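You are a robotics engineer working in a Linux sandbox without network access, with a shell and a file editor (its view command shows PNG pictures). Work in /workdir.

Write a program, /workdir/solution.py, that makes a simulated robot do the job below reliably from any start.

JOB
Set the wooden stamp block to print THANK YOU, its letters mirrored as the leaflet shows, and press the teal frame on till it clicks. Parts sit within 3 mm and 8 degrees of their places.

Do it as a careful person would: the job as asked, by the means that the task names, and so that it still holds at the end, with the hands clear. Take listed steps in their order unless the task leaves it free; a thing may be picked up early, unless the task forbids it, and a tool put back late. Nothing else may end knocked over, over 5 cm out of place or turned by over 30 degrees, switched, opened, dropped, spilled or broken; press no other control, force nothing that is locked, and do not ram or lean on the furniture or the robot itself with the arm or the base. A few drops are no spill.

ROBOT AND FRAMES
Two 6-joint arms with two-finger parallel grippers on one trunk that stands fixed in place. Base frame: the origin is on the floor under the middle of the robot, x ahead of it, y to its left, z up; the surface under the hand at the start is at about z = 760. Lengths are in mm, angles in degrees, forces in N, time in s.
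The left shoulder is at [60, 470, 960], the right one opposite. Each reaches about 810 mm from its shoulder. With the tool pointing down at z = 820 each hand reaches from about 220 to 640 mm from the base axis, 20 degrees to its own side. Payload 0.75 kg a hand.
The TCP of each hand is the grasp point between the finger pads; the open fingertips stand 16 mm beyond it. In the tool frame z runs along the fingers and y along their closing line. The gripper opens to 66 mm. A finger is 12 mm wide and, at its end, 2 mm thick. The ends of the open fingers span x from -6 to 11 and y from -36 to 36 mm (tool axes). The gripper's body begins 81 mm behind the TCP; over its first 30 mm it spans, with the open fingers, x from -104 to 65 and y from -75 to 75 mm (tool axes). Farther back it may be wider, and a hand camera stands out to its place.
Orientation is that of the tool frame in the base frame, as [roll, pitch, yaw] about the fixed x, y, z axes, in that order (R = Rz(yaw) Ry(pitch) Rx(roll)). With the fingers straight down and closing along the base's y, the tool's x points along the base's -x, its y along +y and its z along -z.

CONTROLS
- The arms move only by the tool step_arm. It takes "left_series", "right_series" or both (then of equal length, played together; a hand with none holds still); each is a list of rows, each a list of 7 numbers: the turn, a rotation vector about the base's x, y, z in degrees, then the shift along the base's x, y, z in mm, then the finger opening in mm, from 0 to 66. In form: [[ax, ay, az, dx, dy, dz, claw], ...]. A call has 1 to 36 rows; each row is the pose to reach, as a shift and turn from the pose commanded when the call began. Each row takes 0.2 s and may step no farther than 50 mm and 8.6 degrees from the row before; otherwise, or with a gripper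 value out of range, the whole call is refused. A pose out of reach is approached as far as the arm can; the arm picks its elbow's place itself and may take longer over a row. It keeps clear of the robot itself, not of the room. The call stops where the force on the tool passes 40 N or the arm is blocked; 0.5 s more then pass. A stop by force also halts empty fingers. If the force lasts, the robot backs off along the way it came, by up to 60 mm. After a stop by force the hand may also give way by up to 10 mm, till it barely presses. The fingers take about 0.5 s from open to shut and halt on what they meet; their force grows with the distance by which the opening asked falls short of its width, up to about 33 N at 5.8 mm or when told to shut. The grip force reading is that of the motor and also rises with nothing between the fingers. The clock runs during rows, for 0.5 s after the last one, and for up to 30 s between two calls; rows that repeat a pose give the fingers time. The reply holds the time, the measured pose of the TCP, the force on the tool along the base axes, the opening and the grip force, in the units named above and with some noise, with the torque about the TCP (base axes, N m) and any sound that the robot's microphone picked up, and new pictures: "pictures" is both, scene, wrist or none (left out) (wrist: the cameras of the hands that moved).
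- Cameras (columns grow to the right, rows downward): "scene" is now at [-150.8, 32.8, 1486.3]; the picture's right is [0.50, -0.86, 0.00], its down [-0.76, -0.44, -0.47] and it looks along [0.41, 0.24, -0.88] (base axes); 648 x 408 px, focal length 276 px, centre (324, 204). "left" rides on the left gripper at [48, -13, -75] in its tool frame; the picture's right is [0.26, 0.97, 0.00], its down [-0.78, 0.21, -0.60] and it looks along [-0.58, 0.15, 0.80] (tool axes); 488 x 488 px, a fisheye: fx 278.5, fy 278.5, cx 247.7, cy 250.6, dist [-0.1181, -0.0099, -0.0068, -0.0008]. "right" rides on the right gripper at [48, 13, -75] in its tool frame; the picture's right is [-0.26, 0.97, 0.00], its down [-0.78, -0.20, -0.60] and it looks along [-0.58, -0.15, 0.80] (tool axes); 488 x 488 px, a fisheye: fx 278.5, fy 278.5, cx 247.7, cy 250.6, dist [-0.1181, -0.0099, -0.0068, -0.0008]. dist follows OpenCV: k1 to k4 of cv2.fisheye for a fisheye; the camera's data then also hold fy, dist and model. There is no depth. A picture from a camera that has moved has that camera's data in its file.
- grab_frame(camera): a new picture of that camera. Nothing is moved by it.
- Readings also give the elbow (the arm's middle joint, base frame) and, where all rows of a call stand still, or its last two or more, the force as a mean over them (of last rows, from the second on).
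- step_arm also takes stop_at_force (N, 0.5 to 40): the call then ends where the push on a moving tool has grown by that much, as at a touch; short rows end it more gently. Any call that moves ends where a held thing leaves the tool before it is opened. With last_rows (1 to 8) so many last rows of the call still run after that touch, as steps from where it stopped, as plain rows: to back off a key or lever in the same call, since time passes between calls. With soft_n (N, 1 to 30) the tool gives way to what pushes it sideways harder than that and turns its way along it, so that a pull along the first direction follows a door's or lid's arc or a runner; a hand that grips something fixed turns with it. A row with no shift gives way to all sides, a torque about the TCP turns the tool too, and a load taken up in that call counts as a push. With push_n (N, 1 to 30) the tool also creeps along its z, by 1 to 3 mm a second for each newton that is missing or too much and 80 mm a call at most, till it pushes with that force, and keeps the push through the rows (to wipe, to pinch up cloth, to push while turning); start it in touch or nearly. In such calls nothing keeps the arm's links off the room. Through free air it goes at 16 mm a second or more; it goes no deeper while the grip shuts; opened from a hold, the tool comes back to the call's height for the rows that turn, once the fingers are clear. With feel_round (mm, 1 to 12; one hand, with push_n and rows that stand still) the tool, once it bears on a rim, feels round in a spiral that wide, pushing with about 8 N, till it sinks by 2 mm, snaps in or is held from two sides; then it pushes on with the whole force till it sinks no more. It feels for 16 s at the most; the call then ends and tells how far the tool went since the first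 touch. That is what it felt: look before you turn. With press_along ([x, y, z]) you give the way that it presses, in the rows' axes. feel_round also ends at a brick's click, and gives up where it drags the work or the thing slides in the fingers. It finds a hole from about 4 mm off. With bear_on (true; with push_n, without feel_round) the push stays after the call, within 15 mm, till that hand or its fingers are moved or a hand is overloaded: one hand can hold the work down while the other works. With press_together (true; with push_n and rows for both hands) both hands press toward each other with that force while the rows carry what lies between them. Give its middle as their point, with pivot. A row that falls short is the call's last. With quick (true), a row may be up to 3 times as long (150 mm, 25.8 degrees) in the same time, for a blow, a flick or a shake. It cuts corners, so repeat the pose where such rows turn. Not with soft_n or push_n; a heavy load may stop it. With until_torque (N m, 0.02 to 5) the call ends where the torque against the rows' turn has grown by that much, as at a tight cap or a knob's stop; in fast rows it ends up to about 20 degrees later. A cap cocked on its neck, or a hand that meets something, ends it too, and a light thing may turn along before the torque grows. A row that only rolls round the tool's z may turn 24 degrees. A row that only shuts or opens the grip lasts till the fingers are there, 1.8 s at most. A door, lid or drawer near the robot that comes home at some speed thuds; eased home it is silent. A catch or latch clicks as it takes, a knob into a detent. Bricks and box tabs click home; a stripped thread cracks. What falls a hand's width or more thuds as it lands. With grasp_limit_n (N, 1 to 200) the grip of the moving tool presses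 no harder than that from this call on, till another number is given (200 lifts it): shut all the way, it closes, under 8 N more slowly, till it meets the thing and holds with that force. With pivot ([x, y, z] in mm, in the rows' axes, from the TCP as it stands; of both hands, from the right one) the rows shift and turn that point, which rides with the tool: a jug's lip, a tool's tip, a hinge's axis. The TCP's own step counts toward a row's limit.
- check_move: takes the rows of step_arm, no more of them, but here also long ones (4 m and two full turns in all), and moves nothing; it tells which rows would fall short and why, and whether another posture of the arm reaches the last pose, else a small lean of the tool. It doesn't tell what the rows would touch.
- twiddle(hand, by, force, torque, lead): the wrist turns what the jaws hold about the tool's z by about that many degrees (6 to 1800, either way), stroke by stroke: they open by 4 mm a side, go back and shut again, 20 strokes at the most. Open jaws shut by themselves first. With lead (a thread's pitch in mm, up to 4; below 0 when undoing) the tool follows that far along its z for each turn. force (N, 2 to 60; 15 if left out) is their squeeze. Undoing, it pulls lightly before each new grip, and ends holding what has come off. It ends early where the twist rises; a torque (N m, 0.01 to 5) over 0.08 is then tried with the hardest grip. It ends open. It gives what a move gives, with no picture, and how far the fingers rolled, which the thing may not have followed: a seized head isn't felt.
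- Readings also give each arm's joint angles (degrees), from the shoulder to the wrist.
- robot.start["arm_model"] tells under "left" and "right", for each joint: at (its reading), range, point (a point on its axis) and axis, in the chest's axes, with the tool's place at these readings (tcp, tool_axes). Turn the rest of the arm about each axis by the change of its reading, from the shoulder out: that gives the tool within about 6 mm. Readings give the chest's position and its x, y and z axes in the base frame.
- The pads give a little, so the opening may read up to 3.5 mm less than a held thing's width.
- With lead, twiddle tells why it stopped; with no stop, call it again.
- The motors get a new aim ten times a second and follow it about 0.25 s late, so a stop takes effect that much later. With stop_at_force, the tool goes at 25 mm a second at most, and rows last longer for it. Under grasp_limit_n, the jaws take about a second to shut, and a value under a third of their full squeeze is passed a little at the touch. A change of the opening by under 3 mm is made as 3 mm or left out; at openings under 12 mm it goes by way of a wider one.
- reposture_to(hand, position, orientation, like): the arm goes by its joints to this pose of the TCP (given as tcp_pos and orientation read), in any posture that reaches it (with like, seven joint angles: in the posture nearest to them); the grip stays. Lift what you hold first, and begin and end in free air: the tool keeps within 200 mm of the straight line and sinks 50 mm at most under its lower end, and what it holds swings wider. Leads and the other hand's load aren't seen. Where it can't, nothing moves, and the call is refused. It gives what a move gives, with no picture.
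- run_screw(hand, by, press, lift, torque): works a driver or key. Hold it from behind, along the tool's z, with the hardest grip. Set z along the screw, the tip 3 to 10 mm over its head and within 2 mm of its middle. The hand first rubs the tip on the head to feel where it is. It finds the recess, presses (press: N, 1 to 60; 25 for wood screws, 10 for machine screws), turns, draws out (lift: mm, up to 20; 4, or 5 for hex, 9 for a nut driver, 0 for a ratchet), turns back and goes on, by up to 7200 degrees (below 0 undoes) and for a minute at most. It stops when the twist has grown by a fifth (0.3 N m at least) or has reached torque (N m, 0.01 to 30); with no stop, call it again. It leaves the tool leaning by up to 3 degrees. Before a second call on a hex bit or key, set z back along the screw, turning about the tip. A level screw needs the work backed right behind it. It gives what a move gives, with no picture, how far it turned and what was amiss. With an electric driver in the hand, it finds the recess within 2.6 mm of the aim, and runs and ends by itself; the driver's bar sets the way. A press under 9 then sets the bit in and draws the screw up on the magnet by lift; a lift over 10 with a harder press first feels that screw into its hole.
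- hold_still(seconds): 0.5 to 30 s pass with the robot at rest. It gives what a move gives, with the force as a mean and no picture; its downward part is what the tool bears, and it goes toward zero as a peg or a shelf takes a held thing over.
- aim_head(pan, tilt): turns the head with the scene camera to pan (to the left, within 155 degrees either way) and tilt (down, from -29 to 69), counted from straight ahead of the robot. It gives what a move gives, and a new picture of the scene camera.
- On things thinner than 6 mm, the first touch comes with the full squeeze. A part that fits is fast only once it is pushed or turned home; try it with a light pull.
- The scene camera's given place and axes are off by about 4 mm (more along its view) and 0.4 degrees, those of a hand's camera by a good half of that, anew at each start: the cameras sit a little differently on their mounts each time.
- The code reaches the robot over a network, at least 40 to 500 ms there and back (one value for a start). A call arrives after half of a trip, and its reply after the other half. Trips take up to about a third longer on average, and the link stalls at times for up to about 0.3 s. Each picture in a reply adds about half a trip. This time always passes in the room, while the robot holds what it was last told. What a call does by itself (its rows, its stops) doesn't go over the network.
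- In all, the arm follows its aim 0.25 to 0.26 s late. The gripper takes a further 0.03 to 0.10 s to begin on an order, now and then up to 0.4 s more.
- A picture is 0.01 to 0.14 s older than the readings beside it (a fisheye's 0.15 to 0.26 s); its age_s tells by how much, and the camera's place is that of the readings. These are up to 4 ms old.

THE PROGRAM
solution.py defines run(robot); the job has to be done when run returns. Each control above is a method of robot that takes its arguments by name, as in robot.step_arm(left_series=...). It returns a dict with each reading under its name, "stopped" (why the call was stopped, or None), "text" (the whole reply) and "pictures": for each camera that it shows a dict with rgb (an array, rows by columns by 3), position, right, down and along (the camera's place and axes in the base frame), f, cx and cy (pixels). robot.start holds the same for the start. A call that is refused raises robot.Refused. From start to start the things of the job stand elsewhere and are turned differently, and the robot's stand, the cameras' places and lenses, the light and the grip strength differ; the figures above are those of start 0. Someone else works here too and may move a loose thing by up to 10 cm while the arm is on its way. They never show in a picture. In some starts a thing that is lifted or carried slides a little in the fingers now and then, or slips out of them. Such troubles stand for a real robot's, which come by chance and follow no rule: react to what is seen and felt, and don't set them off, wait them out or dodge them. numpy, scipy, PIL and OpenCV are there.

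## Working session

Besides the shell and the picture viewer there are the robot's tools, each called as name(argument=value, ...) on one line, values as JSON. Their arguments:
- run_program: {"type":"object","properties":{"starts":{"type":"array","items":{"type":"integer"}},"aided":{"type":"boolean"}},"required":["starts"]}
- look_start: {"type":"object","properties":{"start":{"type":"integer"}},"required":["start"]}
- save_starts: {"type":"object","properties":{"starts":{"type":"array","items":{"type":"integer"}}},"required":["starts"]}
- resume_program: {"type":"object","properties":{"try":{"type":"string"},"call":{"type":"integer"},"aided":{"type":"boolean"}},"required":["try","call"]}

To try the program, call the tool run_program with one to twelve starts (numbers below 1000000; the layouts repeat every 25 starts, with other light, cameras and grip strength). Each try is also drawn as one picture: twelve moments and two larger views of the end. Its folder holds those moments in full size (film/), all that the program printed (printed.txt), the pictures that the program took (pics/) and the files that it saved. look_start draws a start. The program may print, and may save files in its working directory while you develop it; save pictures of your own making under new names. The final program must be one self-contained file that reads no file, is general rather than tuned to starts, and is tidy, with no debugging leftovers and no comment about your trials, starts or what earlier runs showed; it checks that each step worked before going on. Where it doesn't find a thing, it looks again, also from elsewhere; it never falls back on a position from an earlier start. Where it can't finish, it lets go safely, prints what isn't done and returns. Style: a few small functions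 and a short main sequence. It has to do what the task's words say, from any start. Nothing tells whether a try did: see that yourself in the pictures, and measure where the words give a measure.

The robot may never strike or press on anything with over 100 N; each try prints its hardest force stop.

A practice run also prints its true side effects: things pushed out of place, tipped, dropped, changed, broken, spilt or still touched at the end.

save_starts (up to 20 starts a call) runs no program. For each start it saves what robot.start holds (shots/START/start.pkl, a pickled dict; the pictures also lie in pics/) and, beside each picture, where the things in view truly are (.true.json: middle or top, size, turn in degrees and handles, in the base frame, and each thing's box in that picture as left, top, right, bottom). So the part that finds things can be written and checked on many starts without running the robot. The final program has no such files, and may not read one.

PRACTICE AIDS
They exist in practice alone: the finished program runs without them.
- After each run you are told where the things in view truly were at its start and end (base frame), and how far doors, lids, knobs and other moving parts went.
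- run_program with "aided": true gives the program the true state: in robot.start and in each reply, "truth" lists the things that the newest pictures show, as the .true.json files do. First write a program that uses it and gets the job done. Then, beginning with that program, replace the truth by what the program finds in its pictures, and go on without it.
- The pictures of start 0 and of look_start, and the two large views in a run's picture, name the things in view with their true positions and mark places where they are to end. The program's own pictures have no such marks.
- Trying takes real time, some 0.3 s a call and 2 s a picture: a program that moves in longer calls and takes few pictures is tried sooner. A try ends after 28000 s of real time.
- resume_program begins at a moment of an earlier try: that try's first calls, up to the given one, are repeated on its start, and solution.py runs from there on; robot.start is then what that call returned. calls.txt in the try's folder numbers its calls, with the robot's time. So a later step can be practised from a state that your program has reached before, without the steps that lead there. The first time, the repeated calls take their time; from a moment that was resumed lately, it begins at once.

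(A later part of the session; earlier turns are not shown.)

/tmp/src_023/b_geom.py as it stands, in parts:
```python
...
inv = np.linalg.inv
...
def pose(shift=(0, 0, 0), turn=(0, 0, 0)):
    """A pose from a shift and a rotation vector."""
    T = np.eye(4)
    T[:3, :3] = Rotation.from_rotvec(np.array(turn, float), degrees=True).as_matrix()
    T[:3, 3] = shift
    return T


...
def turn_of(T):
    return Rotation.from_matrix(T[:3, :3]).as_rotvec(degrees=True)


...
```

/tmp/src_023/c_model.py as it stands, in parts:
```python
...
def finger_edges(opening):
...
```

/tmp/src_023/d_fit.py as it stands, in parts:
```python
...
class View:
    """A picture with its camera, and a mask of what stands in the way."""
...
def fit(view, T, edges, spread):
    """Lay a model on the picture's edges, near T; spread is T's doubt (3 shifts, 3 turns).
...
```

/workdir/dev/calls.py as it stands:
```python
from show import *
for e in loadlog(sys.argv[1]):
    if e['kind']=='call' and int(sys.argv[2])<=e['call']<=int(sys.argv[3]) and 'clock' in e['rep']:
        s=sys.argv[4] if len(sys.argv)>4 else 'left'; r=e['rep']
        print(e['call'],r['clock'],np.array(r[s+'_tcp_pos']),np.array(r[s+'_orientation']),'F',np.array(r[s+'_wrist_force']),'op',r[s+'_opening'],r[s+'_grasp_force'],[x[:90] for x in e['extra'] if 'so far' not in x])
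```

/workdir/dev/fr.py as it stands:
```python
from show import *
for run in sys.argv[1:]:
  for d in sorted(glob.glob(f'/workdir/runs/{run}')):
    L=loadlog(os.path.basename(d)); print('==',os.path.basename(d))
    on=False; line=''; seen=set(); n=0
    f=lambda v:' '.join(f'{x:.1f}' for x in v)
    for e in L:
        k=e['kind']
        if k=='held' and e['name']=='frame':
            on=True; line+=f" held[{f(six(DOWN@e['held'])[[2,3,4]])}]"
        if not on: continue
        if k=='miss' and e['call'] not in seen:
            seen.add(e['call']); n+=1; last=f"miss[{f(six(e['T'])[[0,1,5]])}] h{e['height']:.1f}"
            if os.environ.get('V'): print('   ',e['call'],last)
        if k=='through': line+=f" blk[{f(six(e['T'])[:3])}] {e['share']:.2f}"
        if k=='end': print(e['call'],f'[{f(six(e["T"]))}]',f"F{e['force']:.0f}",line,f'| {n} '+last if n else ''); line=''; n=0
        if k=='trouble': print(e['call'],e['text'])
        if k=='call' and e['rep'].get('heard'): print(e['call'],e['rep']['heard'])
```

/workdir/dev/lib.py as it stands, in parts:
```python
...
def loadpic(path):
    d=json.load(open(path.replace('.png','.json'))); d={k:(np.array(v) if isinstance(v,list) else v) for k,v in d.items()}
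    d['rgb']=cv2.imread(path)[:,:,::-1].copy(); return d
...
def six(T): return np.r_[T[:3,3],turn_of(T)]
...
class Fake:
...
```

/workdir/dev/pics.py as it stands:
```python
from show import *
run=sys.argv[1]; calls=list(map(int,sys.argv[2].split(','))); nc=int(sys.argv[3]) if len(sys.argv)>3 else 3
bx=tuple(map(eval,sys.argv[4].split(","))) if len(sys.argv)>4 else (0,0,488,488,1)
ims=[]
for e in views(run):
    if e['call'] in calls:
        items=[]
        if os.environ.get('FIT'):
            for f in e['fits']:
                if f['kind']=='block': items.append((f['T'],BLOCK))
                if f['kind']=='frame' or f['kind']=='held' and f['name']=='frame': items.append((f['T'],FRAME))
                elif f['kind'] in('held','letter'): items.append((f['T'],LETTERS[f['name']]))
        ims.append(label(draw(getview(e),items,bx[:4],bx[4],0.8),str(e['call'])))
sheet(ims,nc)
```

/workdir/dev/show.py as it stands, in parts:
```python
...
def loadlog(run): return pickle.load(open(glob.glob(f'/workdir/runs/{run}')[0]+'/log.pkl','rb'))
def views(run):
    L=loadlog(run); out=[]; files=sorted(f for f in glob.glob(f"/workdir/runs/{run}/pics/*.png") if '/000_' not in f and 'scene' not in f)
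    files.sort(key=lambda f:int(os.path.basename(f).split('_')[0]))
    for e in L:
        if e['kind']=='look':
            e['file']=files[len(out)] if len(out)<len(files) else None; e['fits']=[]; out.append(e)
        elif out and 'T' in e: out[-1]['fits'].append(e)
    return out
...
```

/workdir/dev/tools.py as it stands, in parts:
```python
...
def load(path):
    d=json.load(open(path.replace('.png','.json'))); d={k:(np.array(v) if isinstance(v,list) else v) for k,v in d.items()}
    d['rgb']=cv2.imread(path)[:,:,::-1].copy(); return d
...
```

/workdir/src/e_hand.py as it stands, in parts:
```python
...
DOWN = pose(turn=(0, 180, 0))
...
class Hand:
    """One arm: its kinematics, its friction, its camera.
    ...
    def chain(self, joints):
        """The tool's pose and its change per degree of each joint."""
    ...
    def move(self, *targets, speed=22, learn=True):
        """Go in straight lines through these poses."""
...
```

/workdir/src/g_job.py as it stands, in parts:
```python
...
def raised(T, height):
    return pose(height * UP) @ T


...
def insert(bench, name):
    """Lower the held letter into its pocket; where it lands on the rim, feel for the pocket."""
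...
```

View /tmp/a.png

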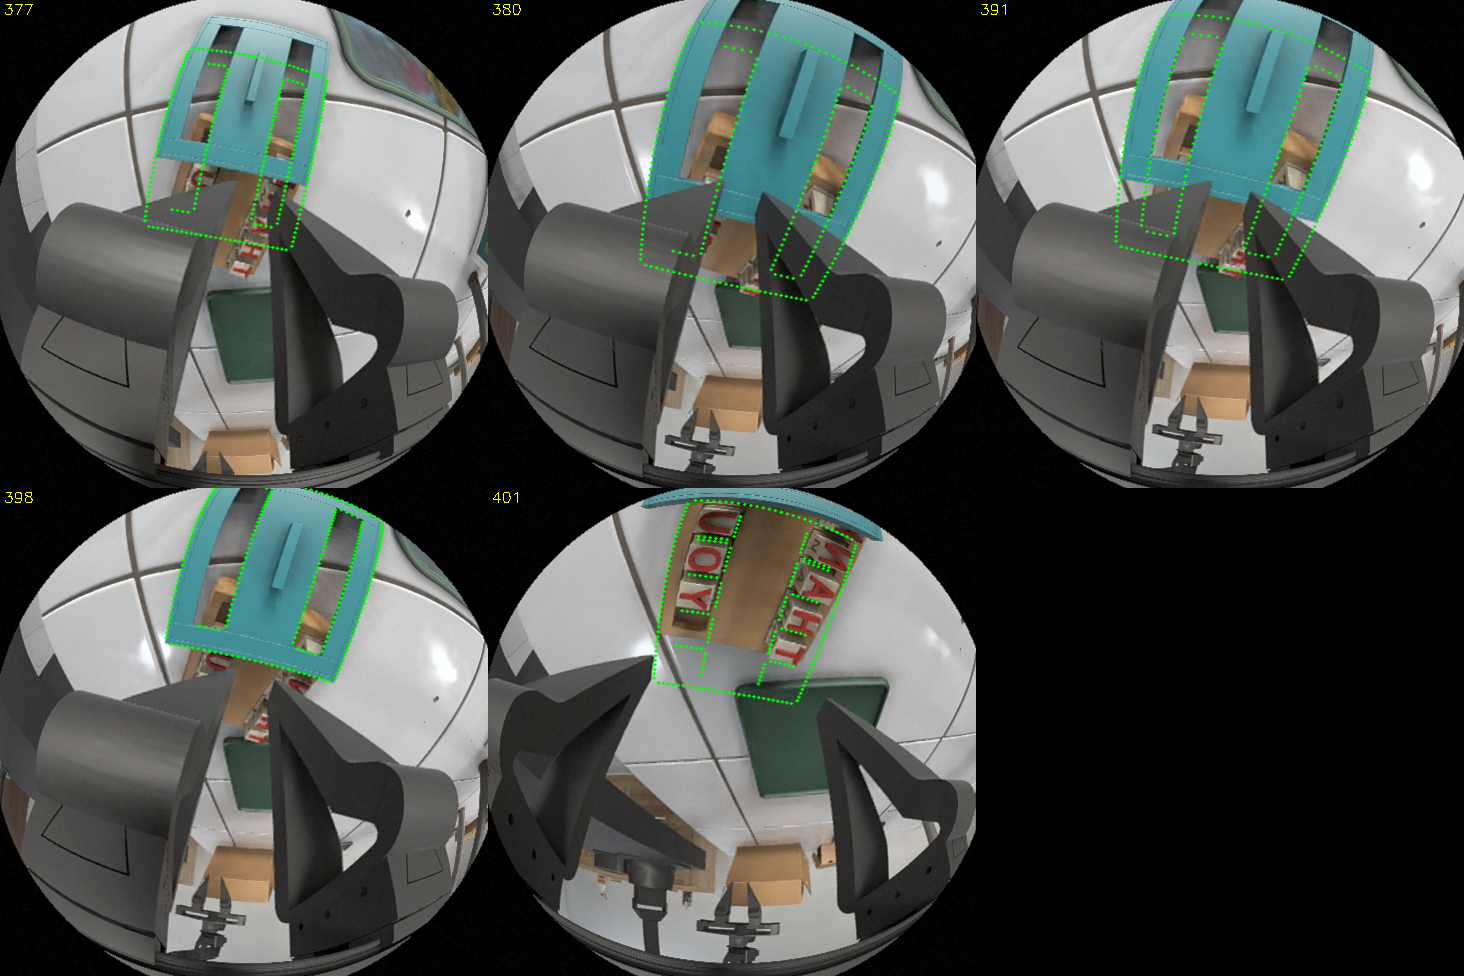

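```bash
cd /workdir; cat dev/resume.py dev/x4.py; python3 - <<'E'
import sys; sys.path.insert(0,'/workdir/dev')
from show import *
note=lambda *a,**k:None
L=loadlog('027_start120')
F={e['call']:e for e in L if e['kind']=='follow'}
r=Fake(20); h=Hand(r,'left')
e=F[312]; h.command=e['c']; h.joints=e['q']; h.lag=e['lag']; h.pose=h.chain(h.joints)[0]
print(six(h.chain(h.command)[0]@DOWN), six(h.pose@DOWN))
h.step=lambda rows,**k: (print(np.array(rows)), setattr(h,'reply',dict(stopped=None,text='')))
h.move(raised(h.pose,50),speed=12)
for c in (298,302,304,305,306,309,311):
    e=F[c]; A=h.chain(e['c'])[0]; B=h.chain(e['q'])[0]; print(c,A[:3,3]-B[:3,3],turn_of(A@inv(B)))
mn=[]
for d in glob.glob('runs/02[67]_*'):
    for e in pickle.load(open(d+'/log.pkl','rb')):
        if e['kind']=='follow' and e['side']=='left' and e['goal'][2]<42: mn.append((d[-8:],e['call'],e['goal'][2],e['c'][2],e['q'][2],e['q'][1]))
for m in mn[::4][:40]: print(m[0],m[1],np.array(m[2:]))
E
```

```text
import glob
def resumed(robot):
    for f in sorted(glob.glob('/workdir/runs/*_start*/log.pkl'), reverse=True):
        L = pickle.load(open(f, 'rb'))
        at = [i for i, e in enumerate(L) if e['kind'] == 'call' and abs(e['rep'].get('clock', -9) - robot.start['clock']) < 0.11 and norm(np.array(e['rep']['left_tcp_pos']) - robot.start['left_tcp_pos']) < 1]
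        if at and L[at[0]]['call'] > 100: break
    call = L[at[0]]['call']; L = [e for e in L if e['call'] <= call]; st = int(f.split('_start')[1].split('/')[0])
    now = robot.start; robot.start = pickle.load(open(f'/workdir/shots/{st}/start.pkl', 'rb'))
    bench = Bench(robot)
    for h in (bench.left, bench.right):
        fo = [e for e in L if e['kind'] == 'follow' and e['side'] == h.side][-1]; h.command, h.lag = fo['c'], fo['lag']; h.joints = fo['q']
        i = [i for i, e in enumerate(L) if e['kind'] == 'look' and e['side'] == h.side][-1]
        h.read([e for e in L[:i] if e['kind'] == 'call' and e['name'] == 'step_arm'][-1]['rep']); h.skew = L[i]['pose'][:3, :3] @ h.pose[:3, :3].T; h.read(now)
    bench.at['block'] = [e for e in L if e['kind'] == 'block'][-1]['T']; bench.seated = dict(SEATS)
    return bench
def _run(robot):
    bench = resumed(robot)
    check_letters(bench)
    fit_frame(bench)
f = lambda v: ' '.join(f'{x:.1f}' for x in v)
_s = sight_laid_frame
def sight_laid_frame(bench):
    o = _s(bench); print('  [', f(np.r_[o[:3, 3], turn_of(o)]), end=']'); return o
def fit_frame(bench):
    hand = bench.left
    fetch_frame(bench)
    for k in range(9):
        c = CALLS[0]
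        if k in (2, 5):
            keep = bench.seated["T"]; bench.seated["T"] = pose((4 if k == 2 else -4, 0, 0)) @ keep
        lay_frame(bench); print('\n', k, c, CALLS[0] - c, end='')
        if k in (2, 5): bench.seated["T"] = keep
        ok = jog_frame(bench); print(ok, end='')
        if k >= 7 and ok: break
        pick(bench, hand, "frame", RIB_GRIP)
    press_frame(bench); print(hand.sounds)
[433.2  19.6 801.9  -1.3   2.2 -92.0] [424.5  25.7 793.0   0.7   1.7 -92.0]
[[ -3.8  -3.2  -0.0   7.0  -8.3  56.4  66.0]
 [ -3.8  -3.2  -0.1   6.3  -7.5  64.8  66.0]
 [ -3.8  -3.2  -0.1   5.4  -6.5  75.3  66.0]
 [ -3.8  -3.2  -0.1   4.6  -5.5  85.8  66.0]
 [ -3.8  -3.2  -0.2   3.8  -4.6  94.1  66.0]
 [ -3.8  -3.2  -0.2   3.2  -3.9 100.4  66.0]
 [ -3.8  -3.2  -0.2   3.2  -3.9 100.4  66.0]]
298 [  9.4   1.6   1.3] [ -0.7  -0.9   0.9]
302 [ 14.7  -9.0  35.4] [ -3.7  -4.2   0.1]
304 [ 13.7  -8.6  34.8] [ -3.4  -3.9   0.1]
305 [  6.8  -9.2  10.9] [ -1.1   1.0  -0.3]
306 [  7.4  -8.8  11.3] [ -0.9   1.3  -0.0]
309 [ 10.6  -7.3  10.5] [ -1.3   1.2   0.8]
311 [  8.7  -5.2   6.4] [ -0.8   1.6   0.4]
start111 38 [ 39.3  39.1  38.6  56.7]
start111 114 [ 34.3  35.5  34.0  63.1]
start111 120 [ 29.4  30.2  26.6  62.8]
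start109 130 [ 38.7  39.6  39.3  58.2]
start109 139 [ 41.4  42.4  42.6  59.1]
start110 119 [ 40.8  42.2  39.8  58.8]
start110 126 [ 40.0  41.3  38.9  57.8]
start110 133 [ 41.7  42.4  41.1  60.9]
start205 287 [ 39.6  38.9  40.5  57.0]
start112 123 [ 38.3  40.6  36.9  61.9]
start112 128 [ 37.2  39.8  37.6  63.0]
start122 116 [ 40.3  39.1  39.6  57.6]
start122 124 [ 28.3  26.4  27.5  63.8]
start202 115 [ 40.2  39.7  37.9  58.9]
start202 122 [ 31.5  33.1  31.2  65.9]
start202 293 [ 41.2  38.3  41.5  55.4]
start120 309 [ 42.0  33.8  43.6  57.9]
start116 116 [ 40.1  39.5  41.4  57.6]
start116 123 [ 37.0  36.7  37.7  63.2]
start119 250 [ 41.4  35.8  42.6  55.9]
start124 287 [ 38.2  38.5  40.9  57.2]
```

```bash
cd /workdir; python3 - <<'E'
import sys; sys.path.insert(0,'/workdir/dev')
from show import *
np.set_printoptions(formatter={'float':lambda x:f'{x:5.2f}'})
G=[]
for d in sorted(glob.glob('runs/02[67]_*')):
    g=np.array([e['lag'][1]-e['lag'][0] for e in pickle.load(open(d+'/log.pkl','rb')) if e['kind']=='follow' and e['side']=='left'])
    print(d[-8:],np.median(g,0),g.min(0),g.max(0))
E
python3 dev/show.py 027_start119 trouble,block,held,end,extra 30 150 | cut -c1-150
```

```text
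start108 [ 0.24  2.50  0.50  0.24  0.40  0.24] [ 0.14  1.80  0.50  0.24  0.40  0.24] [ 0.35  2.85  0.50  0.24  0.40  0.24]
start109 [ 0.38  2.36  0.50  0.24  0.40  0.24] [ 0.27  1.72  0.50  0.24  0.40  0.24] [ 0.45  2.86  0.50  0.24  0.40  0.24]
start110 [ 0.40  2.31  0.50  0.24  0.40  0.24] [ 0.30  1.12  0.50  0.24  0.40  0.24] [ 0.46  2.92  0.50  0.24  0.40  0.24]
start111 [ 0.26  2.62  0.50  0.24  0.40  0.24] [ 0.22  1.78  0.50  0.24  0.40  0.24] [ 0.33  3.24  0.50  0.24  0.40  0.24]
start112 [ 0.43  2.40  0.50  0.24  0.40  0.24] [ 0.30  1.58  0.50  0.24  0.40  0.24] [ 0.51  3.08  0.50  0.24  0.40  0.24]
start113 [ 0.51  2.48  0.50  0.24  0.40  0.24] [ 0.32  1.60  0.50  0.24  0.40  0.24] [ 0.59  3.22  0.50  0.24  0.40  0.24]
start114 [ 0.31  2.41  0.50  0.24  0.40  0.24] [ 0.24  1.84  0.50  0.24  0.40  0.24] [ 0.42  2.75  0.50  0.24  0.40  0.24]
start116 [ 0.38  2.20  0.50  0.24  0.40  0.24] [ 0.30  1.72  0.50  0.24  0.40  0.24] [ 0.45  2.63  0.50  0.24  0.40  0.24]
start118 [ 0.27  2.26  0.50  0.24  0.40  0.24] [ 0.21  1.69  0.50  0.24  0.40  0.24] [ 0.36  2.77  0.50  0.24  0.40  0.24]
start119 [ 0.30  2.15  0.50  0.24  0.40  0.24] [ 0.07  1.54  0.50  0.24  0.40  0.24] [ 0.68  3.55  0.50  0.24  0.40  0.24]
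start120 [ 0.34  2.51  0.50  0.24  0.40  0.24] [ 0.20  1.73  0.50  0.24  0.40  0.24] [ 0.46  4.82  0.50  0.24  0.40  0.24]
start121 [ 0.18  2.31  0.50  0.24  0.40  0.24] [ 0.05  1.68  0.50  0.24  0.40  0.24] [ 0.34  2.81  0.50  0.24  0.40  0.24]
start122 [ 0.31  2.25  0.50  0.24  0.40  0.24] [ 0.24  1.66  0.50  0.24  0.40  0.24] [ 0.36  2.71  0.50  0.24  0.40  0.24]
start124 [ 0.28  2.39  0.50  0.24  0.40  0.24] [ 0.23  1.76  0.50  0.24  0.40  0.24] [ 0.33  2.75  0.50  0.24  0.40  0.24]
start200 [ 0.32  2.42  0.50  0.24  0.40  0.24] [ 0.23  1.76  0.50  0.24  0.40  0.24] [ 0.38  3.45  0.50  0.24  0.40  0.24]
start201 [ 0.35  2.37  0.50  0.24  0.40  0.24] [ 0.23  1.56  0.50  0.24  0.40  0.24] [ 0.41  3.39  0.50  0.24  0.40  0.24]
start202 [ 0.34  2.55  0.50  0.24  0.40  0.24] [ 0.25  1.72  0.50  0.24  0.40  0.24] [ 0.44  3.10  0.50  0.24  0.40  0.24]
start203 [ 0.36  2.48  0.50  0.24  0.40  0.24] [ 0.30  1.53  0.50  0.24  0.40  0.24] [ 0.40  2.94  0.50  0.24  0.40  0.24]
start204 [ 0.38  2.50  0.50  0.24  0.40  0.24] [ 0.28  1.69  0.50  0.24  0.40  0.24] [ 0.47  3.30  0.50  0.24  0.40  0.24]
start205 [-0.18  1.96  0.50  0.24  0.40  0.24] [-0.78  0.88  0.50  0.24  0.40  0.24] [ 0.38  2.82  0.50  0.24  0.40  0.24]
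41 held name=T share=0.43 T=[452.9 169.2 814.9  -0.2   0.3 -26.5] held=[ -3.5  -1.6 -29.9  -0.3   0.8  -0.1]
41 block share=0.83 T=[403.7 164.1 776.2  -0.5  -0.3 -27.0]
44 held name=T share=0.46 T=[452.1 168.9 792.8  -0.6  -2.2 -27.0] held=[ -4.4  -1.7 -26.9  -0.3  -1.1   0.0]
44 block share=0.77 T=[403.5 164.2 776.4  -0.1   0.0 -27.0]
46 end T=[  1.9   0.0   9.4  -0.1  -0.5  -0.1] force=11.9
47 ['the left tool went since the first touch: [-10.2, -2.1, -6.1]', 'stopped in row 15 (left hand): it sank and bears again, or is held from two side
48 held name=T share=0.46 T=[445.9 165.3 774.9  -1.8  -6.1 -27.3] held=[ -2.9  -0.8 -25.7  -0.4  -6.4  -0.5]
48 block share=0.75 T=[397.4 165.2 776.5   0.3  -0.1 -26.5]
48 end T=[  1.4  -4.3   4.2  -0.7  -6.3  -0.8] force=1.9
52 held name=T share=0.59 T=[446.0 171.0 788.8   0.7   3.9 -26.1] held=[ -4.8   0.2 -25.2  -0.5  -2.2  -0.4]
52 block share=0.78 T=[395.5 167.7 776.2   0.1  -0.0 -25.0]
54 end T=[  2.3  -0.3  10.7   0.1  -0.6  -0.3] force=19.3
55 ['the left tool went since the first touch: [-7.5, -0.4, -6.1]', 'stopped in row 15 (left hand): it sank and bears again, or is held from two sides
56 held name=T share=0.45 T=[440.0 170.3 774.5   0.0  -4.4 -25.3] held=[ -2.8  -0.8 -25.8  -0.0  -6.3  -0.9]
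56 block share=0.74 T=[391.5 168.4 776.5  -0.0  -0.1 -24.3]
56 end T=[  1.3  -4.3   3.9   0.9  -4.2  -1.0] force=2.4
60 held name=T share=0.59 T=[439.1 176.7 786.9   0.6   4.4 -23.7] held=[ -4.7   0.5 -25.4  -0.4  -2.2  -0.5]
60 block share=0.78 T=[389.9 171.1 776.1   0.0  -0.0 -22.4]
62 end T=[  4.9  -1.1  10.5  -0.1  -1.1   0.4] force=19.7
63 ['the left tool went since the first touch: [-9.8, 1.2, -6.0]', 'stopped in row 15 (left hand): it sank and bears again, or is held from two sides;
64 held name=T share=0.5 T=[432.5 177.1 774.7  -0.1  -0.5 -20.9] held=[ -4.4  -0.2 -25.6  -0.6  -2.2   0.4]
64 block share=0.74 T=[385.6 171.7 776.7   0.0  -0.0 -21.5]
64 end T=[ -0.3  -3.7   4.0  -0.0  -0.5   0.5] force=1.6
64 trouble text=T does not go into its pocket
76 block share=0.8 T=[383.2 173.3 776.7  -0.1   0.3 -20.8]
91 held name=T share=0.38 T=[434.7 182.9 815.2  -1.6   0.1 -20.9] held=[ -2.9  -1.8 -27.9  -1.7  -0.2  -0.4]
91 trouble text=T has slid in the fingers
103 block share=0.8 T=[384.9 174.6 776.7   0.4  -0.3 -20.8]
115 held name=T share=0.48 T=[434.7 182.2 814.4  -0.7  -0.9 -20.4] held=[ -4.2  -0.9 -28.0  -0.3  -0.8   0.6]
115 block share=0.81 T=[384.4 172.6 776.3  -0.4   0.1 -20.9]
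119 held name=T share=0.5 T=[433.4 181.8 788.6   0.4  -1.0 -20.8] held=[ -4.6  -1.2 -26.6   0.2  -1.7   0.7]
119 block share=0.77 T=[384.2 172.7 776.1  -0.0  -0.1 -20.9]
121 end T=[  1.9   0.3   9.7  -0.1  -0.4  -0.2] force=15.8
122 ['the left tool went since the first touch: [-0.9, -2.9, 0.0]']
123 held name=T share=0.46 T=[433.5 178.6 779.9  -0.5  -1.4 -21.6] held=[ -4.6  -1.5 -26.6   0.2  -1.7   0.5]
123 block share=0.73 T=[384.3 172.5 776.1  -0.1   0.0 -21.1]
123 end T=[  1.7  -2.6   9.8  -0.1  -1.5  -0.5] force=11.5
128 held name=T share=0.54 T=[432.3 182.2 787.8  -0.3   0.2 -21.3] held=[ -4.5  -0.5 -26.8   0.1  -1.6   0.2]
128 block share=0.78 T=[384.4 172.9 776.1  -0.1  -0.0 -21.0]
130 end T=[  2.0  -0.6   9.6  -0.0  -0.5  -0.0] force=17.9
131 ['the left tool went since the first touch: [-9.4, -1.2, -6.1]', 'stopped in row 15 (left hand): it sank and bears again, or is held from two side
132 held name=T share=0.82 T=[426.3 181.9 778.2  -1.6  -6.9 -21.3] held=[ -4.1   2.4 -22.4  -0.4  -8.3  -0.6]
132 block share=0.74 T=[378.0 173.1 776.4   0.6  -0.1 -20.2]
132 end T=[  0.3  -1.1   7.7  -1.0  -7.1  -1.1] force=2.1
136 held name=T share=0.83 T=[425.5 183.9 787.2   1.4   3.5 -20.1] held=[ -5.7   2.9 -22.7   0.4  -4.4  -0.4]
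136 block share=0.79 T=[376.4 174.7 776.2   0.1  -0.0 -19.2]
138 end T=[  4.2  -1.3  13.5  -0.2  -0.9   0.2] force=24.7
139 ['the left tool went since the first touch: [-2.2, 4.7, -6.2]', 'stopped in row 15 (left hand): it sank and bears again, or is held from two sides
140 held name=T share=0.75 T=[426.2 187.2 777.7  -1.6  -1.6 -19.0] held=[ -5.6   3.2 -22.8   0.8  -4.5  -0.4]
140 block share=0.75 T=[379.1 175.3 776.2  -0.5  -0.1 -18.4]
140 end T=[ -1.1   0.2   7.6  -0.8  -1.7  -0.6] force=1.4
140 trouble text=T does not go into its pocket
```

```bash
cd /workdir; python3 - <<'E'
import sys; sys.path.insert(0,'/workdir/dev')
from show import *
for d in sorted(glob.glob('runs/02[67]_*')):
    L=pickle.load(open(d+'/log.pkl','rb'))
    m=[e for e in L if e['kind']=='look' and e['side']=='left'][0]['mount']
    H=np.array([np.r_[six(DOWN@e['held']),e['share']] for e in L if e['kind']=='held' and e['name']!='frame'])
    B=np.median([e['T'][2,3] for e in L if e['kind']=='block'])
    print(d[-8:],six(m),'held',np.median(H,0)[:6],'share %.2f min %.2f'%(np.median(H[:,6]),H[:,6].min()),'blockz %.1f'%B)
E
FIT=1 python3 dev/pics.py 027_start119 41,48,132,140 2 120,140,400,420,2
```

```text
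start108 [ 49.7 -15.0 -75.5 -31.2 -23.9  72.3] held [ -3.4   0.3 -29.5   0.2   0.2  -0.0] share 0.77 min 0.65 blockz 783.0
start109 [ 49.6 -10.5 -77.1 -31.2 -24.0  72.4] held [ -3.9   0.1 -29.2  -0.3   0.4   0.1] share 0.72 min 0.57 blockz 784.0
start110 [ 51.0 -10.1 -80.0 -31.2 -24.0  72.4] held [ -2.8   0.1 -28.2  -0.9   0.2  -0.4] share 0.72 min 0.60 blockz 784.2
start111 [ 47.1 -10.3 -77.0 -31.1 -24.0  72.5] held [ -3.6   0.3 -28.7  -0.0   0.5  -0.1] share 0.82 min 0.65 blockz 785.2
start112 [ 48.5 -14.5 -76.7 -31.1 -24.1  72.4] held [ -3.1   0.3 -29.1  -0.4   0.5  -0.1] share 0.62 min 0.51 blockz 783.9
start113 [ 49.4 -10.7 -77.9 -31.1 -23.9  72.4] held [ -3.1   0.1 -29.5  -0.3   0.2   0.4] share 0.73 min 0.62 blockz 782.4
start114 [ 46.2 -12.9 -77.7 -31.1 -24.0  72.4] held [ -3.8  -0.0 -29.5  -0.7   0.5   0.1] share 0.67 min 0.56 blockz 786.3
start116 [ 46.5 -12.3 -75.0 -31.2 -24.0  72.4] held [ -3.7   0.1 -28.7  -0.4   0.7  -0.0] share 0.70 min 0.56 blockz 785.7
start118 [ 47.4 -12.0 -73.9 -31.2 -24.0  72.4] held [ -3.9   0.4 -28.6   0.2   0.5  -0.0] share 0.79 min 0.69 blockz 784.5
start119 [ 45.0  -7.2 -71.4 -31.2 -23.9  72.4] held [ -4.1   2.2 -27.9  -0.4  -0.2  -0.4] share 0.70 min 0.38 blockz 776.9
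start120 [ 43.3  -9.9 -72.8 -31.2 -24.0  72.5] held [ -3.9   0.3 -29.5   0.1   0.4   0.1] share 0.69 min 0.58 blockz 783.1
start121 [ 48.5 -13.3 -76.0 -31.1 -23.9  72.5] held [ -3.5  -0.4 -28.8   0.9   0.7   0.1] share 0.75 min 0.61 blockz 788.3
start122 [ 50.6 -12.7 -76.2 -31.2 -24.0  72.3] held [ -3.4   0.6 -30.0   0.0  -0.2   0.0] share 0.68 min 0.57 blockz 782.2
start124 [ 51.0 -13.3 -75.8 -31.2 -24.0  72.4] held [ -4.3  -0.5 -28.3  -0.8   0.8  -0.2] share 0.80 min 0.64 blockz 785.6
start200 [ 47.4 -10.6 -78.3 -31.0 -23.8  72.4] held [ -3.6  -1.0 -29.0   0.1   0.6   0.1] share 0.80 min 0.70 blockz 785.9
start201 [ 50.3 -11.8 -79.2 -31.2 -23.9  72.4] held [ -3.6   0.0 -29.4  -0.4   0.6  -0.0] share 0.67 min 0.58 blockz 783.5
start202 [ 52.6 -14.8 -78.3 -31.1 -24.0  72.5] held [ -3.2   0.2 -29.3  -0.1  -0.2   0.1] share 0.74 min 0.56 blockz 784.3
start203 [ 48.6 -12.9 -76.5 -31.1 -24.0  72.3] held [ -3.5   0.4 -29.5   0.7   0.4   0.1] share 0.75 min 0.59 blockz 784.9
start204 [ 48.2 -10.9 -74.8 -31.2 -23.9  72.4] held [ -3.3   0.0 -29.2  -0.1  -0.5   0.1] share 0.68 min 0.54 blockz 783.4
start205 [ 45.7 -12.5 -74.0 -31.3 -24.0  72.4] held [ -4.2   0.2 -28.6  -0.7   0.4  -0.1] share 0.85 min 0.56 blockz 785.0
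```

View /tmp/a.png

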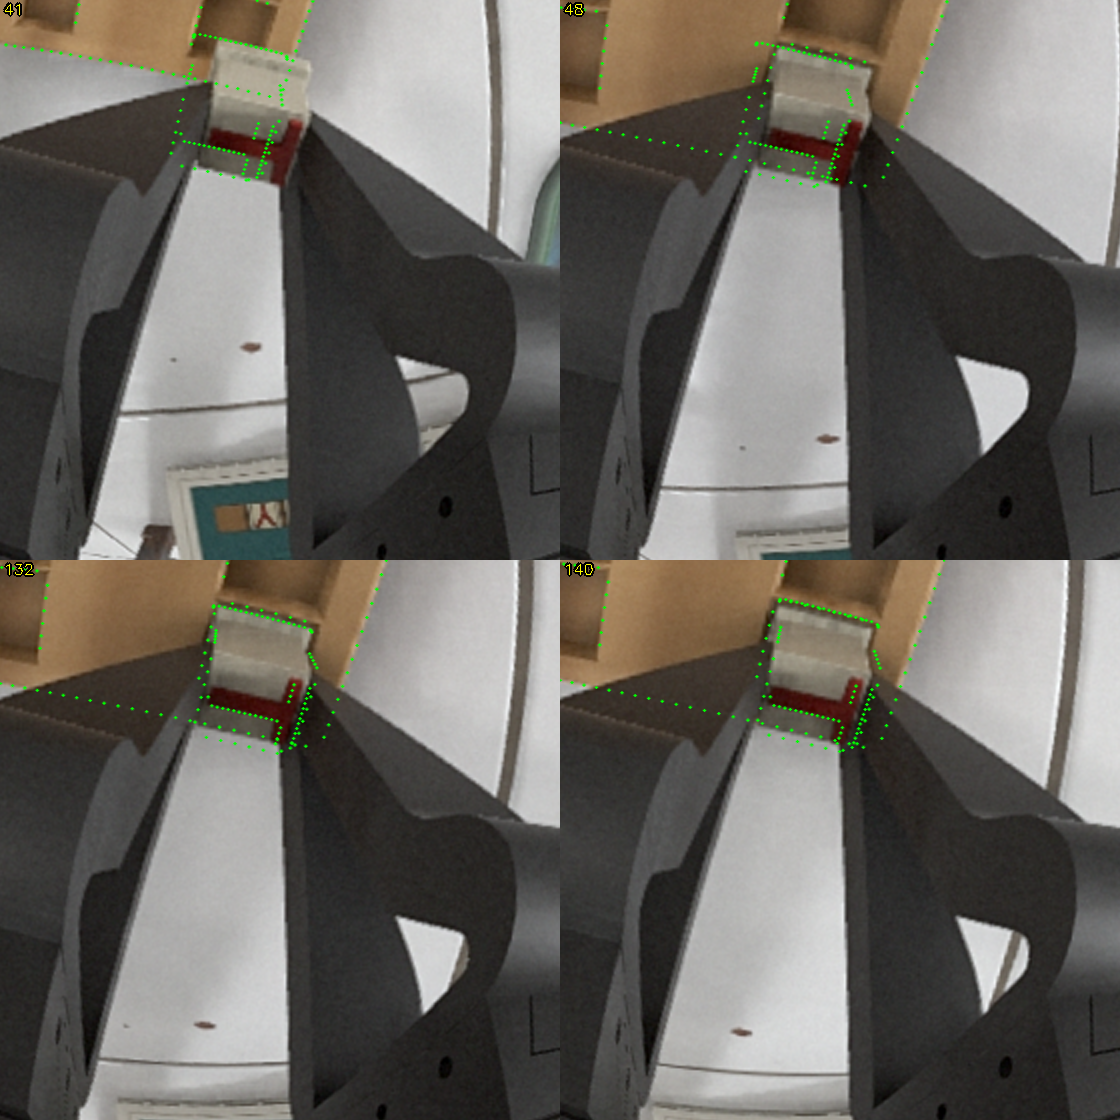

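```bash
cd /workdir; cat > dev/mnt.py <<'E'
import sys; sys.path.insert(0,'/workdir/dev')
from show import *
ims=[]
for d in sorted(glob.glob('runs/02[67]_*')):
    run=os.path.basename(d); V=[e for e in views(run) if e['side']=='left']
    m0=V[0]['mount']; nominal=m0.copy(); nominal[:3,3]=(48,-13,-75)
    out={}
    for lo,hi in((60,70),(30,36),(26,30)):
        R=[]
        for e in [e for e in V if lo<e['opening']<hi][:8]:
            v=View(loadpic(e['file'])); v.camera=nominal
            T,s=fit(v,np.eye(4),finger_edges(e['opening']),(2.5,2.5,2.5,.1,.1,.1))
            R.append(np.r_[(inv(T)@nominal)[:3,3],s*10])
        R=np.array(R); out[lo]=(np.median(R,0),R.std(0)[:3])
    print(run[-3:],m0[:3,3],*[f'| {a}' for a,b in out.values()],out[30][1])
E
python3 dev/mnt.py
```

```text
108 [ 49.7 -15.0 -75.5] | [ 49.5 -14.9 -75.4   8.6] | [ 49.3 -14.7 -74.6   9.0] | [ 49.2 -14.7 -74.4   9.0] [  0.1   0.1   0.3]
109 [ 49.6 -10.5 -77.1] | [ 49.8 -10.6 -77.1   9.1] | [ 50.0 -10.9 -77.7   7.9] | [ 49.9 -10.8 -77.5   9.0] [  0.4   0.2   0.7]
110 [ 51.0 -10.1 -80.0] | [ 51.0 -10.2 -80.2   8.6] | [ 49.7 -11.3 -77.4   5.5] | [ 50.5 -10.1 -78.8   8.8] [  2.0   1.5   1.9]
111 [ 47.1 -10.3 -77.0] | [ 47.1 -10.3 -77.1   8.7] | [ 47.0 -10.4 -76.9   9.2] | [ 46.9 -10.4 -76.7   8.8] [  0.1   0.0   0.3]
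112 [ 48.5 -14.5 -76.7] | [ 48.5 -14.6 -76.8   7.6] | [ 48.2 -14.5 -76.2   8.2] | [ 48.1 -14.5 -76.0   8.5] [  1.3   1.2   0.4]
113 [ 49.4 -10.7 -77.9] | [ 49.4 -10.7 -77.8   8.7] | [ 49.2 -10.6 -77.2   8.8] | [ 49.2 -10.6 -77.1   8.9] [  0.3   1.7   1.1]
114 [ 46.2 -12.9 -77.7] | [ 46.2 -12.9 -77.7   8.0] | [ 46.1 -12.9 -77.5   8.4] | [ 46.1 -12.9 -77.4   8.7] [  0.1   0.0   0.2]
116 [ 46.5 -12.3 -75.0] | [ 46.5 -12.2 -75.0   9.0] | [ 46.5 -12.3 -75.0   8.8] | [ 46.5 -12.4 -75.1   9.0] [  0.1   0.0   0.2]
118 [ 47.4 -12.0 -73.9] | [ 47.3 -11.9 -73.8   8.1] | [ 47.0 -11.9 -73.1   8.8] | [ 47.0 -11.9 -73.0   8.7] [  0.2   0.1   0.4]
119 [ 45.0  -7.2 -71.4] | [ 47.7 -10.1 -78.1   9.5] | [ 47.6 -10.0 -77.6   8.9] | [ 47.5 -10.1 -77.4   8.8] [  0.1   0.0   0.2]
120 [ 43.3  -9.9 -72.8] | [ 43.2  -9.9 -72.5   8.7] | [ 43.3 -10.2 -73.1   9.0] | [ 43.5 -10.2 -73.5   8.7] [  2.0   1.0   1.0]
121 [ 48.5 -13.3 -76.0] | [ 47.2 -12.2 -73.8   8.7] | [ 46.8 -12.0 -72.6   9.5] | [ 46.7 -12.0 -72.5   8.7] [  0.0   0.0   0.1]
122 [ 50.6 -12.7 -76.2] | [ 50.8 -13.0 -76.9   9.1] | [ 50.4 -12.8 -75.9   9.1] | [ 50.3 -12.9 -75.7   9.0] [  0.3   0.1   0.8]
124 [ 51.0 -13.3 -75.8] | [ 50.6 -12.7 -74.8   8.4] | [ 50.6 -12.9 -74.8   8.6] | [ 50.7 -12.9 -75.1   8.0] [  0.1   0.1   0.3]
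200 [ 47.4 -10.6 -78.3] | [ 46.1  -9.3 -75.5   8.9] | [ 45.8  -9.3 -74.7   8.6] | [ 45.7  -9.3 -74.6   8.4] [  0.5   0.2   1.2]
201 [ 50.3 -11.8 -79.2] | [ 50.2 -11.7 -79.1   8.9] | [ 49.8 -11.6 -77.9   9.4] | [ 49.9 -11.6 -78.2   9.1] [  0.1   0.0   0.2]
202 [ 52.6 -14.8 -78.3] | [ 52.5 -14.8 -78.2   8.3] | [ 51.9 -14.5 -76.6   8.2] | [ 51.9 -14.5 -76.6   9.1] [  0.5   0.3   1.0]
203 [ 48.6 -12.9 -76.5] | [ 48.4 -12.7 -76.3   8.2] | [ 48.3 -12.7 -76.0   9.0] | [ 48.3 -12.6 -75.9   8.6] [  0.1   0.0   0.3]
204 [ 48.2 -10.9 -74.8] | [ 48.1 -10.7 -74.5   8.2] | [ 48.0 -10.7 -74.4   8.8] | [ 48.1 -10.7 -74.6   8.7] [  0.4   1.9   0.4]
205 [ 45.7 -12.5 -74.0] | [ 45.8 -12.6 -74.7   8.2] | [ 45.6 -12.6 -74.2   8.9] | [ 45.8 -12.7 -74.6   8.8] [  1.1   0.6   0.4]
```

```bash
cd /workdir; python3 dev/show.py 027_start119 trouble,block,frame,held,end,extra,follow 490 512 | cut -c1-150; python3 dev/calls.py 027_start119 496 505 left; python3 dev/fr.py '027_*'
```

```text
490 left 1 miss [ -0.6   2.4  -0.2] dq [  0.4   0.4  -0.6   0.1   0.1  -0.1]
492 block share=0.78 T=[372.3 178.0 776.9  -0.2  -0.1 -15.1]
493 left 3 miss [  2.3  -1.4   1.1] dq [  1.5  -1.2   7.0   0.4  -6.2   1.1]
494 block share=0.79 T=[372.0 178.6 777.0   0.0  -0.1 -15.1]
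495 left 24 miss [  3.7   5.5   3.0] dq [-25.1 -12.7  20.9   0.5  -7.8 -55.4]
496 left 3 miss [  0.1   2.4  -0.7] dq [ -0.8   0.5  -0.1   4.1   0.3  -3.4]
498 frame share=0.9 T=[390.6 367.5 763.2   0.4   0.1 -45.1]
499 left 6 miss [  1.9   2.5  -1.0] dq [ -0.7   5.1   0.4   1.6  -5.6  -1.6]
500 left 1 miss [  0.4   1.8  -0.3] dq [ -0.2  -0.2   0.1   1.7   0.3  -1.5]
501 frame share=0.86 T=[390.6 367.2 763.6  -0.0   0.1 -45.1]
502 ['stops so far: 1, the hardest at 40 N', 'stopped in row 4 (left hand): the force on the tool passed its limit at 40 N (the readings are from afte
502 trouble text=the left arm was stopped: stopped in row 4 (left hand): the force on the tool passed its limit at 40 N (the readings are from after t
503 ['stops so far: 1, the hardest at 40 N']
503 left 3 miss [ -3.9   0.6  -2.8] dq [ -0.0  -5.8  -1.5   0.1   7.4  -0.2]
504 ['stops so far: 1, the hardest at 40 N']
504 left 24 miss [ -7.1  -5.4  -1.1] dq [ 23.9  14.0 -27.4   0.3  14.2  53.7]
505 ['stops so far: 1, the hardest at 40 N']
505 left 3 miss [ -3.6  -2.7  -1.0] dq [  0.7  -0.0  -0.3  -4.5  -0.0   3.9]
506 ['stops so far: 1, the hardest at 40 N']
506 left 2 miss [ -2.8  -1.8  -0.8] dq [  0.4  -0.0  -0.2  -2.4   0.1   1.8]
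507 ['stops so far: 1, the hardest at 40 N']
508 block share=0.8 T=[371.8 177.8 776.8  -0.3   0.1 -15.1]
509 ['stops so far: 1, the hardest at 40 N']
509 left 3 miss [  1.7  -3.4   0.6] dq [  1.4  -1.4   7.2  -0.9  -6.2   2.2]
510 ['stops so far: 1, the hardest at 40 N']
510 left 1 miss [ -0.1  -2.2  -0.1] dq [  0.1  -0.3   0.7  -0.6  -0.1   0.7]
511 block share=0.78 T=[371.9 178.3 776.7  -0.0  -0.1 -15.1]
512 ['stops so far: 1, the hardest at 40 N']
512 left 24 miss [  3.2   8.0   0.6] dq [-25.4 -11.4  20.2  -0.3  -8.5 -54.9]
496 888.2 [389.7 365.3 832.2] [178.4   0.0 134.8] F [ -9.7   2.2   1.6] op 66.0 0.1 []
497 890.0 [389.9 365.4 832.2] [178.5   0.1 134.7] F [ -2.5   0.2   2.3] op 13.8 0.1 []
499 892.1 [395.0 366.6 798.7] [178.5   0.3 134.9] F [  0.7  -1.2   5.1] op 13.8 0.0 []
500 893.1 [393.6 366.1 799.4] [179.3   0.5 134.9] F [  9.6  -3.7  -7.6] op 13.8 0.0 []
502 894.9 [398.1 364.9 797.0] [178.5   1.6 134.8] F [ -0.5   0.7   5.0] op 14.2 1.3 ['stopped in row 4 (left hand): the force on the tool passed its limit at 40 N (the readings']
503 896.3 [394.4 365.5 835.2] [178.9   1.0 134.8] F [ -2.3   0.2 -10.7] op 13.8 0.1 []
504 901.9 [393.3 166.4 851.8] [-176.7  -1.2 164.0] F [-13.3  11.8  -1.0] op 13.8 0.1 []
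505 903.3 [396.5 168.8 852.0] [-178.3  -0.3 164.7] F [ -8.4   9.0   0.3] op 13.8 0.1 []
== 027_start118
374 [1.6 -0.3 34.2 2.0 -0.3 -0.4] F-4  held[-18.9 0.4 0.2] blk[-0.8 -1.8 -0.3] 0.66 
377 [0.8 -0.8 23.3 0.1 -0.3 -0.1] F4  held[-18.9 0.3 0.3] blk[0.1 0.4 0.6] 0.80 
380 [1.4 -1.2 24.7 0.3 -0.0 0.2] F5  held[-18.9 0.4 0.3] blk[0.2 0.0 -0.0] 0.78 
383 [3.8 -1.5 24.9 -0.1 -0.6 0.2] F5  held[-18.9 0.3 0.3] blk[0.1 -0.1 -0.1] 0.75 
386 [-3.3 -0.6 23.4 -0.1 0.6 -0.0] F2  held[-19.0 0.4 0.4] blk[-0.1 -0.1 -0.1] 0.76 
389 [0.2 -0.3 23.2 -0.5 0.1 0.3] F5  held[-18.9 0.3 0.3] blk[-0.1 -0.2 0.1] 0.77 
391 [0.0 -0.2 4.1 0.7 0.5 0.1] F-1  blk[0.1 0.1 -0.0] 0.81 
395 snap
== 027_start119
532 [0.9 2.3 35.1 -0.1 -0.1 -0.5] F-6  held[-22.7 -0.2 0.5] blk[0.4 0.1 0.3] 0.61 
535 [1.3 0.6 23.0 -0.4 0.1 -0.1] F5  held[-22.7 -0.4 0.6] blk[-0.1 -0.4 0.2] 0.78 
538 [1.3 -0.9 23.1 0.5 -0.4 0.0] F6  held[-22.8 -0.3 0.5] blk[-0.1 -0.1 0.3] 0.80 
541 [0.1 -2.3 24.5 -0.4 -0.5 -0.3] F4  held[-22.7 -0.3 0.5] blk[0.0 0.1 -0.3] 0.79 
544 [-1.0 -1.8 22.3 -0.0 0.4 -0.3] F4  held[-22.7 -0.3 0.5] blk[0.0 -0.1 0.1] 0.81 
547 [-0.3 -1.3 22.7 0.3 0.2 -0.3] F5  held[-22.7 -0.3 0.5] blk[0.1 0.2 -0.0] 0.80 
549 [-0.6 -1.7 20.6 -0.2 -1.6 -0.2] F0  blk[0.0 -0.0 0.1] 0.82 
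551 [0.2 -0.1 4.1 0.6 0.3 0.3] F-5  blk[-0.1 -0.1 -0.1] 0.83 
558 snap
== 027_start120
== 027_start121
407 [1.0 -2.5 35.0 0.2 -1.2 -0.3] F5  held[-18.6 0.3 -0.3] blk[-1.3 -0.2 0.2] 0.60 
410 [0.1 -0.1 23.9 0.2 -0.5 -0.0] F3  held[-18.5 0.3 -0.2] blk[0.4 -0.0 0.2] 0.79 
412 [-0.1 0.2 4.4 1.2 0.3 -0.0] F3  blk[0.2 -0.1 -0.1] 0.78 
416 snap
== 027_start122
366 [-0.7 0.8 32.8 -0.6 0.5 0.1] F-5  held[-18.7 -0.1 -0.1] blk[0.9 0.5 0.2] 0.61 
369 [0.1 -0.1 22.7 0.5 -0.1 0.2] F4  held[-18.7 -0.1 -0.2] blk[-0.0 0.2 0.5] 0.77 
371 [0.0 -0.1 4.1 0.5 0.2 0.2] F4  blk[0.0 -0.3 -0.1] 0.80 
376 snap
== 027_start124
389 [-0.1 0.0 34.8 0.9 0.6 0.2] F5  held[-19.3 0.2 -0.1] blk[0.7 -1.1 -0.5] 0.62 
392 [-0.1 1.7 23.3 0.6 0.7 0.2] F4  held[-19.3 0.3 -0.0] blk[-0.0 0.4 0.5] 0.72 
395 [0.3 1.1 23.9 0.2 -0.0 -0.1] F6  held[-19.3 0.2 -0.1] blk[-0.1 -0.3 -0.7] 0.71 
397 [0.3 0.4 18.7 0.6 -0.1 0.1] F5  blk[-0.2 -0.1 1.3] 0.73 
399 [-0.4 -0.2 4.6 1.5 -0.1 -0.2] F-3  blk[0.3 0.1 -0.8] 0.69 
404 snap
== 027_start200
363 [-0.2 -0.6 35.9 0.3 1.4 -0.3] F5  held[-18.4 0.3 -0.8] blk[1.2 -0.6 -0.0] 0.59 
366 [1.0 -0.2 23.4 0.6 -0.4 0.2] F5  held[-18.4 0.3 -0.7] blk[-0.3 -0.0 -0.1] 0.72 
369 [0.3 -0.5 22.9 0.1 -0.3 0.0] F6  held[-18.5 0.3 -0.6] blk[-0.5 0.0 -0.1] 0.78 
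371 [0.6 0.1 4.5 1.6 -0.2 0.1] F-1  blk[-0.1 -0.1 -0.1] 0.74 
378 snap
== 027_start201
398 [0.0 1.0 36.1 -0.2 0.4 -0.2] F4  held[-17.7 0.3 -0.2] blk[0.4 0.7 -0.1] 0.62 
401 [0.5 -0.5 22.5 0.3 0.3 0.1] F4  held[-17.7 0.3 -0.2] blk[-0.1 -0.6 0.4] 0.77 
404 [-1.0 0.4 21.2 0.4 -0.2 0.2] F3  held[-17.7 0.2 -0.2] blk[-0.1 0.0 0.1] 0.80 
407 [0.2 0.3 23.9 -0.1 0.4 0.0] F2  held[-17.7 0.3 -0.1] blk[-0.0 0.2 -0.4] 0.76 
409 [0.3 0.0 4.1 0.5 0.0 0.0] F2  blk[0.0 0.0 0.2] 0.79 
417 snap
== 027_start202
374 [1.8 0.5 33.4 0.2 -0.7 -0.1] F-5  held[-19.7 0.2 0.2] blk[-1.4 0.7 0.6] 0.62 
377 [-2.8 -0.2 21.6 0.2 -1.0 -0.0] F2  held[-19.6 0.3 0.2] blk[0.4 -1.0 -0.5] 0.76 
380 [0.3 -0.4 22.0 0.4 0.4 0.5] F4  held[-19.7 0.4 0.2] blk[-0.1 0.2 0.5] 0.79 
383 [0.7 -0.4 24.6 -0.4 -0.3 -0.4] F5  held[-19.7 0.5 0.3] blk[-0.2 0.2 -0.1] 0.77 
386 [0.2 -1.8 24.6 -0.3 -0.4 0.2] F5  held[-19.7 0.4 0.2] blk[0.1 -0.0 0.2] 0.77 
389 [-0.8 -0.3 22.0 0.4 -0.1 -0.3] F3  held[-19.6 0.4 0.1] blk[-0.1 -0.1 -0.0] 0.75 
392 [0.7 -1.8 23.9 -0.2 -0.4 0.0] F5  held[-19.6 0.3 0.1] blk[0.1 0.1 -0.1] 0.78 
395 [0.0 0.6 24.2 0.1 0.6 -0.0] F5  held[-19.6 0.4 0.2] blk[-0.0 -0.0 -0.1] 0.76 
397 [-0.1 0.7 19.1 0.3 0.0 -0.1] F4  blk[-0.3 -0.1 0.2] 0.82 
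399 [0.5 0.1 4.3 0.5 0.1 0.2] F2  blk[-0.0 0.3 -0.5] 0.80 
404 snap
== 027_start203
415 [-0.3 0.8 35.1 0.5 -0.6 -0.1] F-6  held[-17.8 0.1 0.1] blk[-0.6 -0.4 0.7] 0.65 
418 [-1.3 -1.4 22.4 -0.3 0.4 -0.0] F3  held[-17.9 0.1 0.1] blk[0.1 -0.2 -0.5] 0.78 
421 [0.8 0.3 23.9 -0.1 0.0 0.0] F5  held[-17.8 0.1 0.2] blk[-0.0 0.3 0.1] 0.74 
424 [-0.1 -1.1 23.9 0.1 -0.0 0.1] F5  held[-17.9 0.1 0.2] blk[0.1 -0.1 -0.2] 0.64 
426 [-0.4 -1.3 19.1 0.3 -0.1 0.1] F1  blk[0.0 0.0 0.4] 0.82 
428 [0.0 -0.4 4.1 0.8 0.6 0.0] F-4  blk[0.4 0.1 0.0] 0.80 
433 snap
== 027_start204
403 [1.5 0.8 35.1 -0.5 -0.8 0.0] F2  held[-19.9 0.2 0.1] blk[-0.9 1.4 0.6] 0.54 
406 [-0.5 0.0 21.8 -0.4 -0.3 0.2] F4  held[-19.8 0.2 0.0] blk[0.1 -0.2 -0.1] 0.72 
409 [0.6 -0.3 23.7 0.1 -0.6 -0.2] F5  held[-19.9 0.2 0.1] blk[-0.3 -0.0 -0.1] 0.71 
412 [-0.2 0.1 22.7 -0.2 0.2 -0.0] F6  held[-19.9 0.2 0.0] blk[0.2 -0.1 -0.2] 0.68 
414 [-2.0 -0.3 11.4 0.1 -9.6 -0.5] F1  blk[-0.2 -0.3 -0.3] 0.76 
424 [0.1 0.2 35.5 0.2 -0.1 0.1] F2  held[-18.0 0.2 0.3] blk[-0.6 1.0 0.1] 0.57 
427 [-1.5 -0.4 23.4 0.0 0.2 0.2] F5  held[-18.0 0.1 0.3] blk[0.5 -0.5 0.5] 0.66 
430 [-0.4 -0.8 24.0 -0.2 0.2 -0.0] F4  held[-18.0 0.2 0.3] blk[0.2 -0.0 -0.2] 0.65 
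432 [-1.0 -0.6 19.0 -0.4 -1.2 -0.1] F0  blk[-0.0 0.1 -0.0] 0.73 
434 [-1.0 -0.4 19.0 -0.2 -1.2 -0.0] F-3  blk[-0.0 -0.0 0.1] 0.71 
436 [-1.4 -0.9 19.5 -0.8 -0.5 -0.2] F-3  blk[0.6 -0.0 -0.5] 0.73 
438 [-1.3 -0.7 19.2 -0.5 -0.6 -0.1] F-4  blk[-0.1 0.3 0.4] 0.71 
440 [-1.3 -0.7 19.1 -0.5 -0.3 -0.0] F-3  blk[0.0 -0.1 -0.1] 0.72 
452 [1.2 -1.2 37.4 -0.9 -0.8 0.2] F5  held[-19.7 0.2 0.1] blk[-0.9 0.4 -0.1] 0.50 
455 [-0.8 -0.4 23.5 0.3 0.1 -0.0] F4  held[-19.7 0.2 0.1] blk[0.4 -0.0 0.2] 0.71 
458 [0.6 -0.1 23.4 0.1 -0.3 -0.1] F4  held[-19.7 0.3 0.2] blk[-0.2 -0.4 -0.0] 0.67 
461 [-1.2 -1.3 24.6 -0.1 -0.1 -0.0] F5  held[-19.7 0.2 0.0] blk[0.1 0.2 -0.2] 0.69 
464 [-0.0 0.7 21.4 0.2 0.0 -0.0] F5  held[-19.6 0.2 0.1] blk[0.1 -0.3 0.6] 0.72 
466 [0.2 0.4 4.3 0.8 -0.7 -0.3] F1  blk[-0.1 -0.2 -0.3] 0.77 
471 snap
== 027_start205
```

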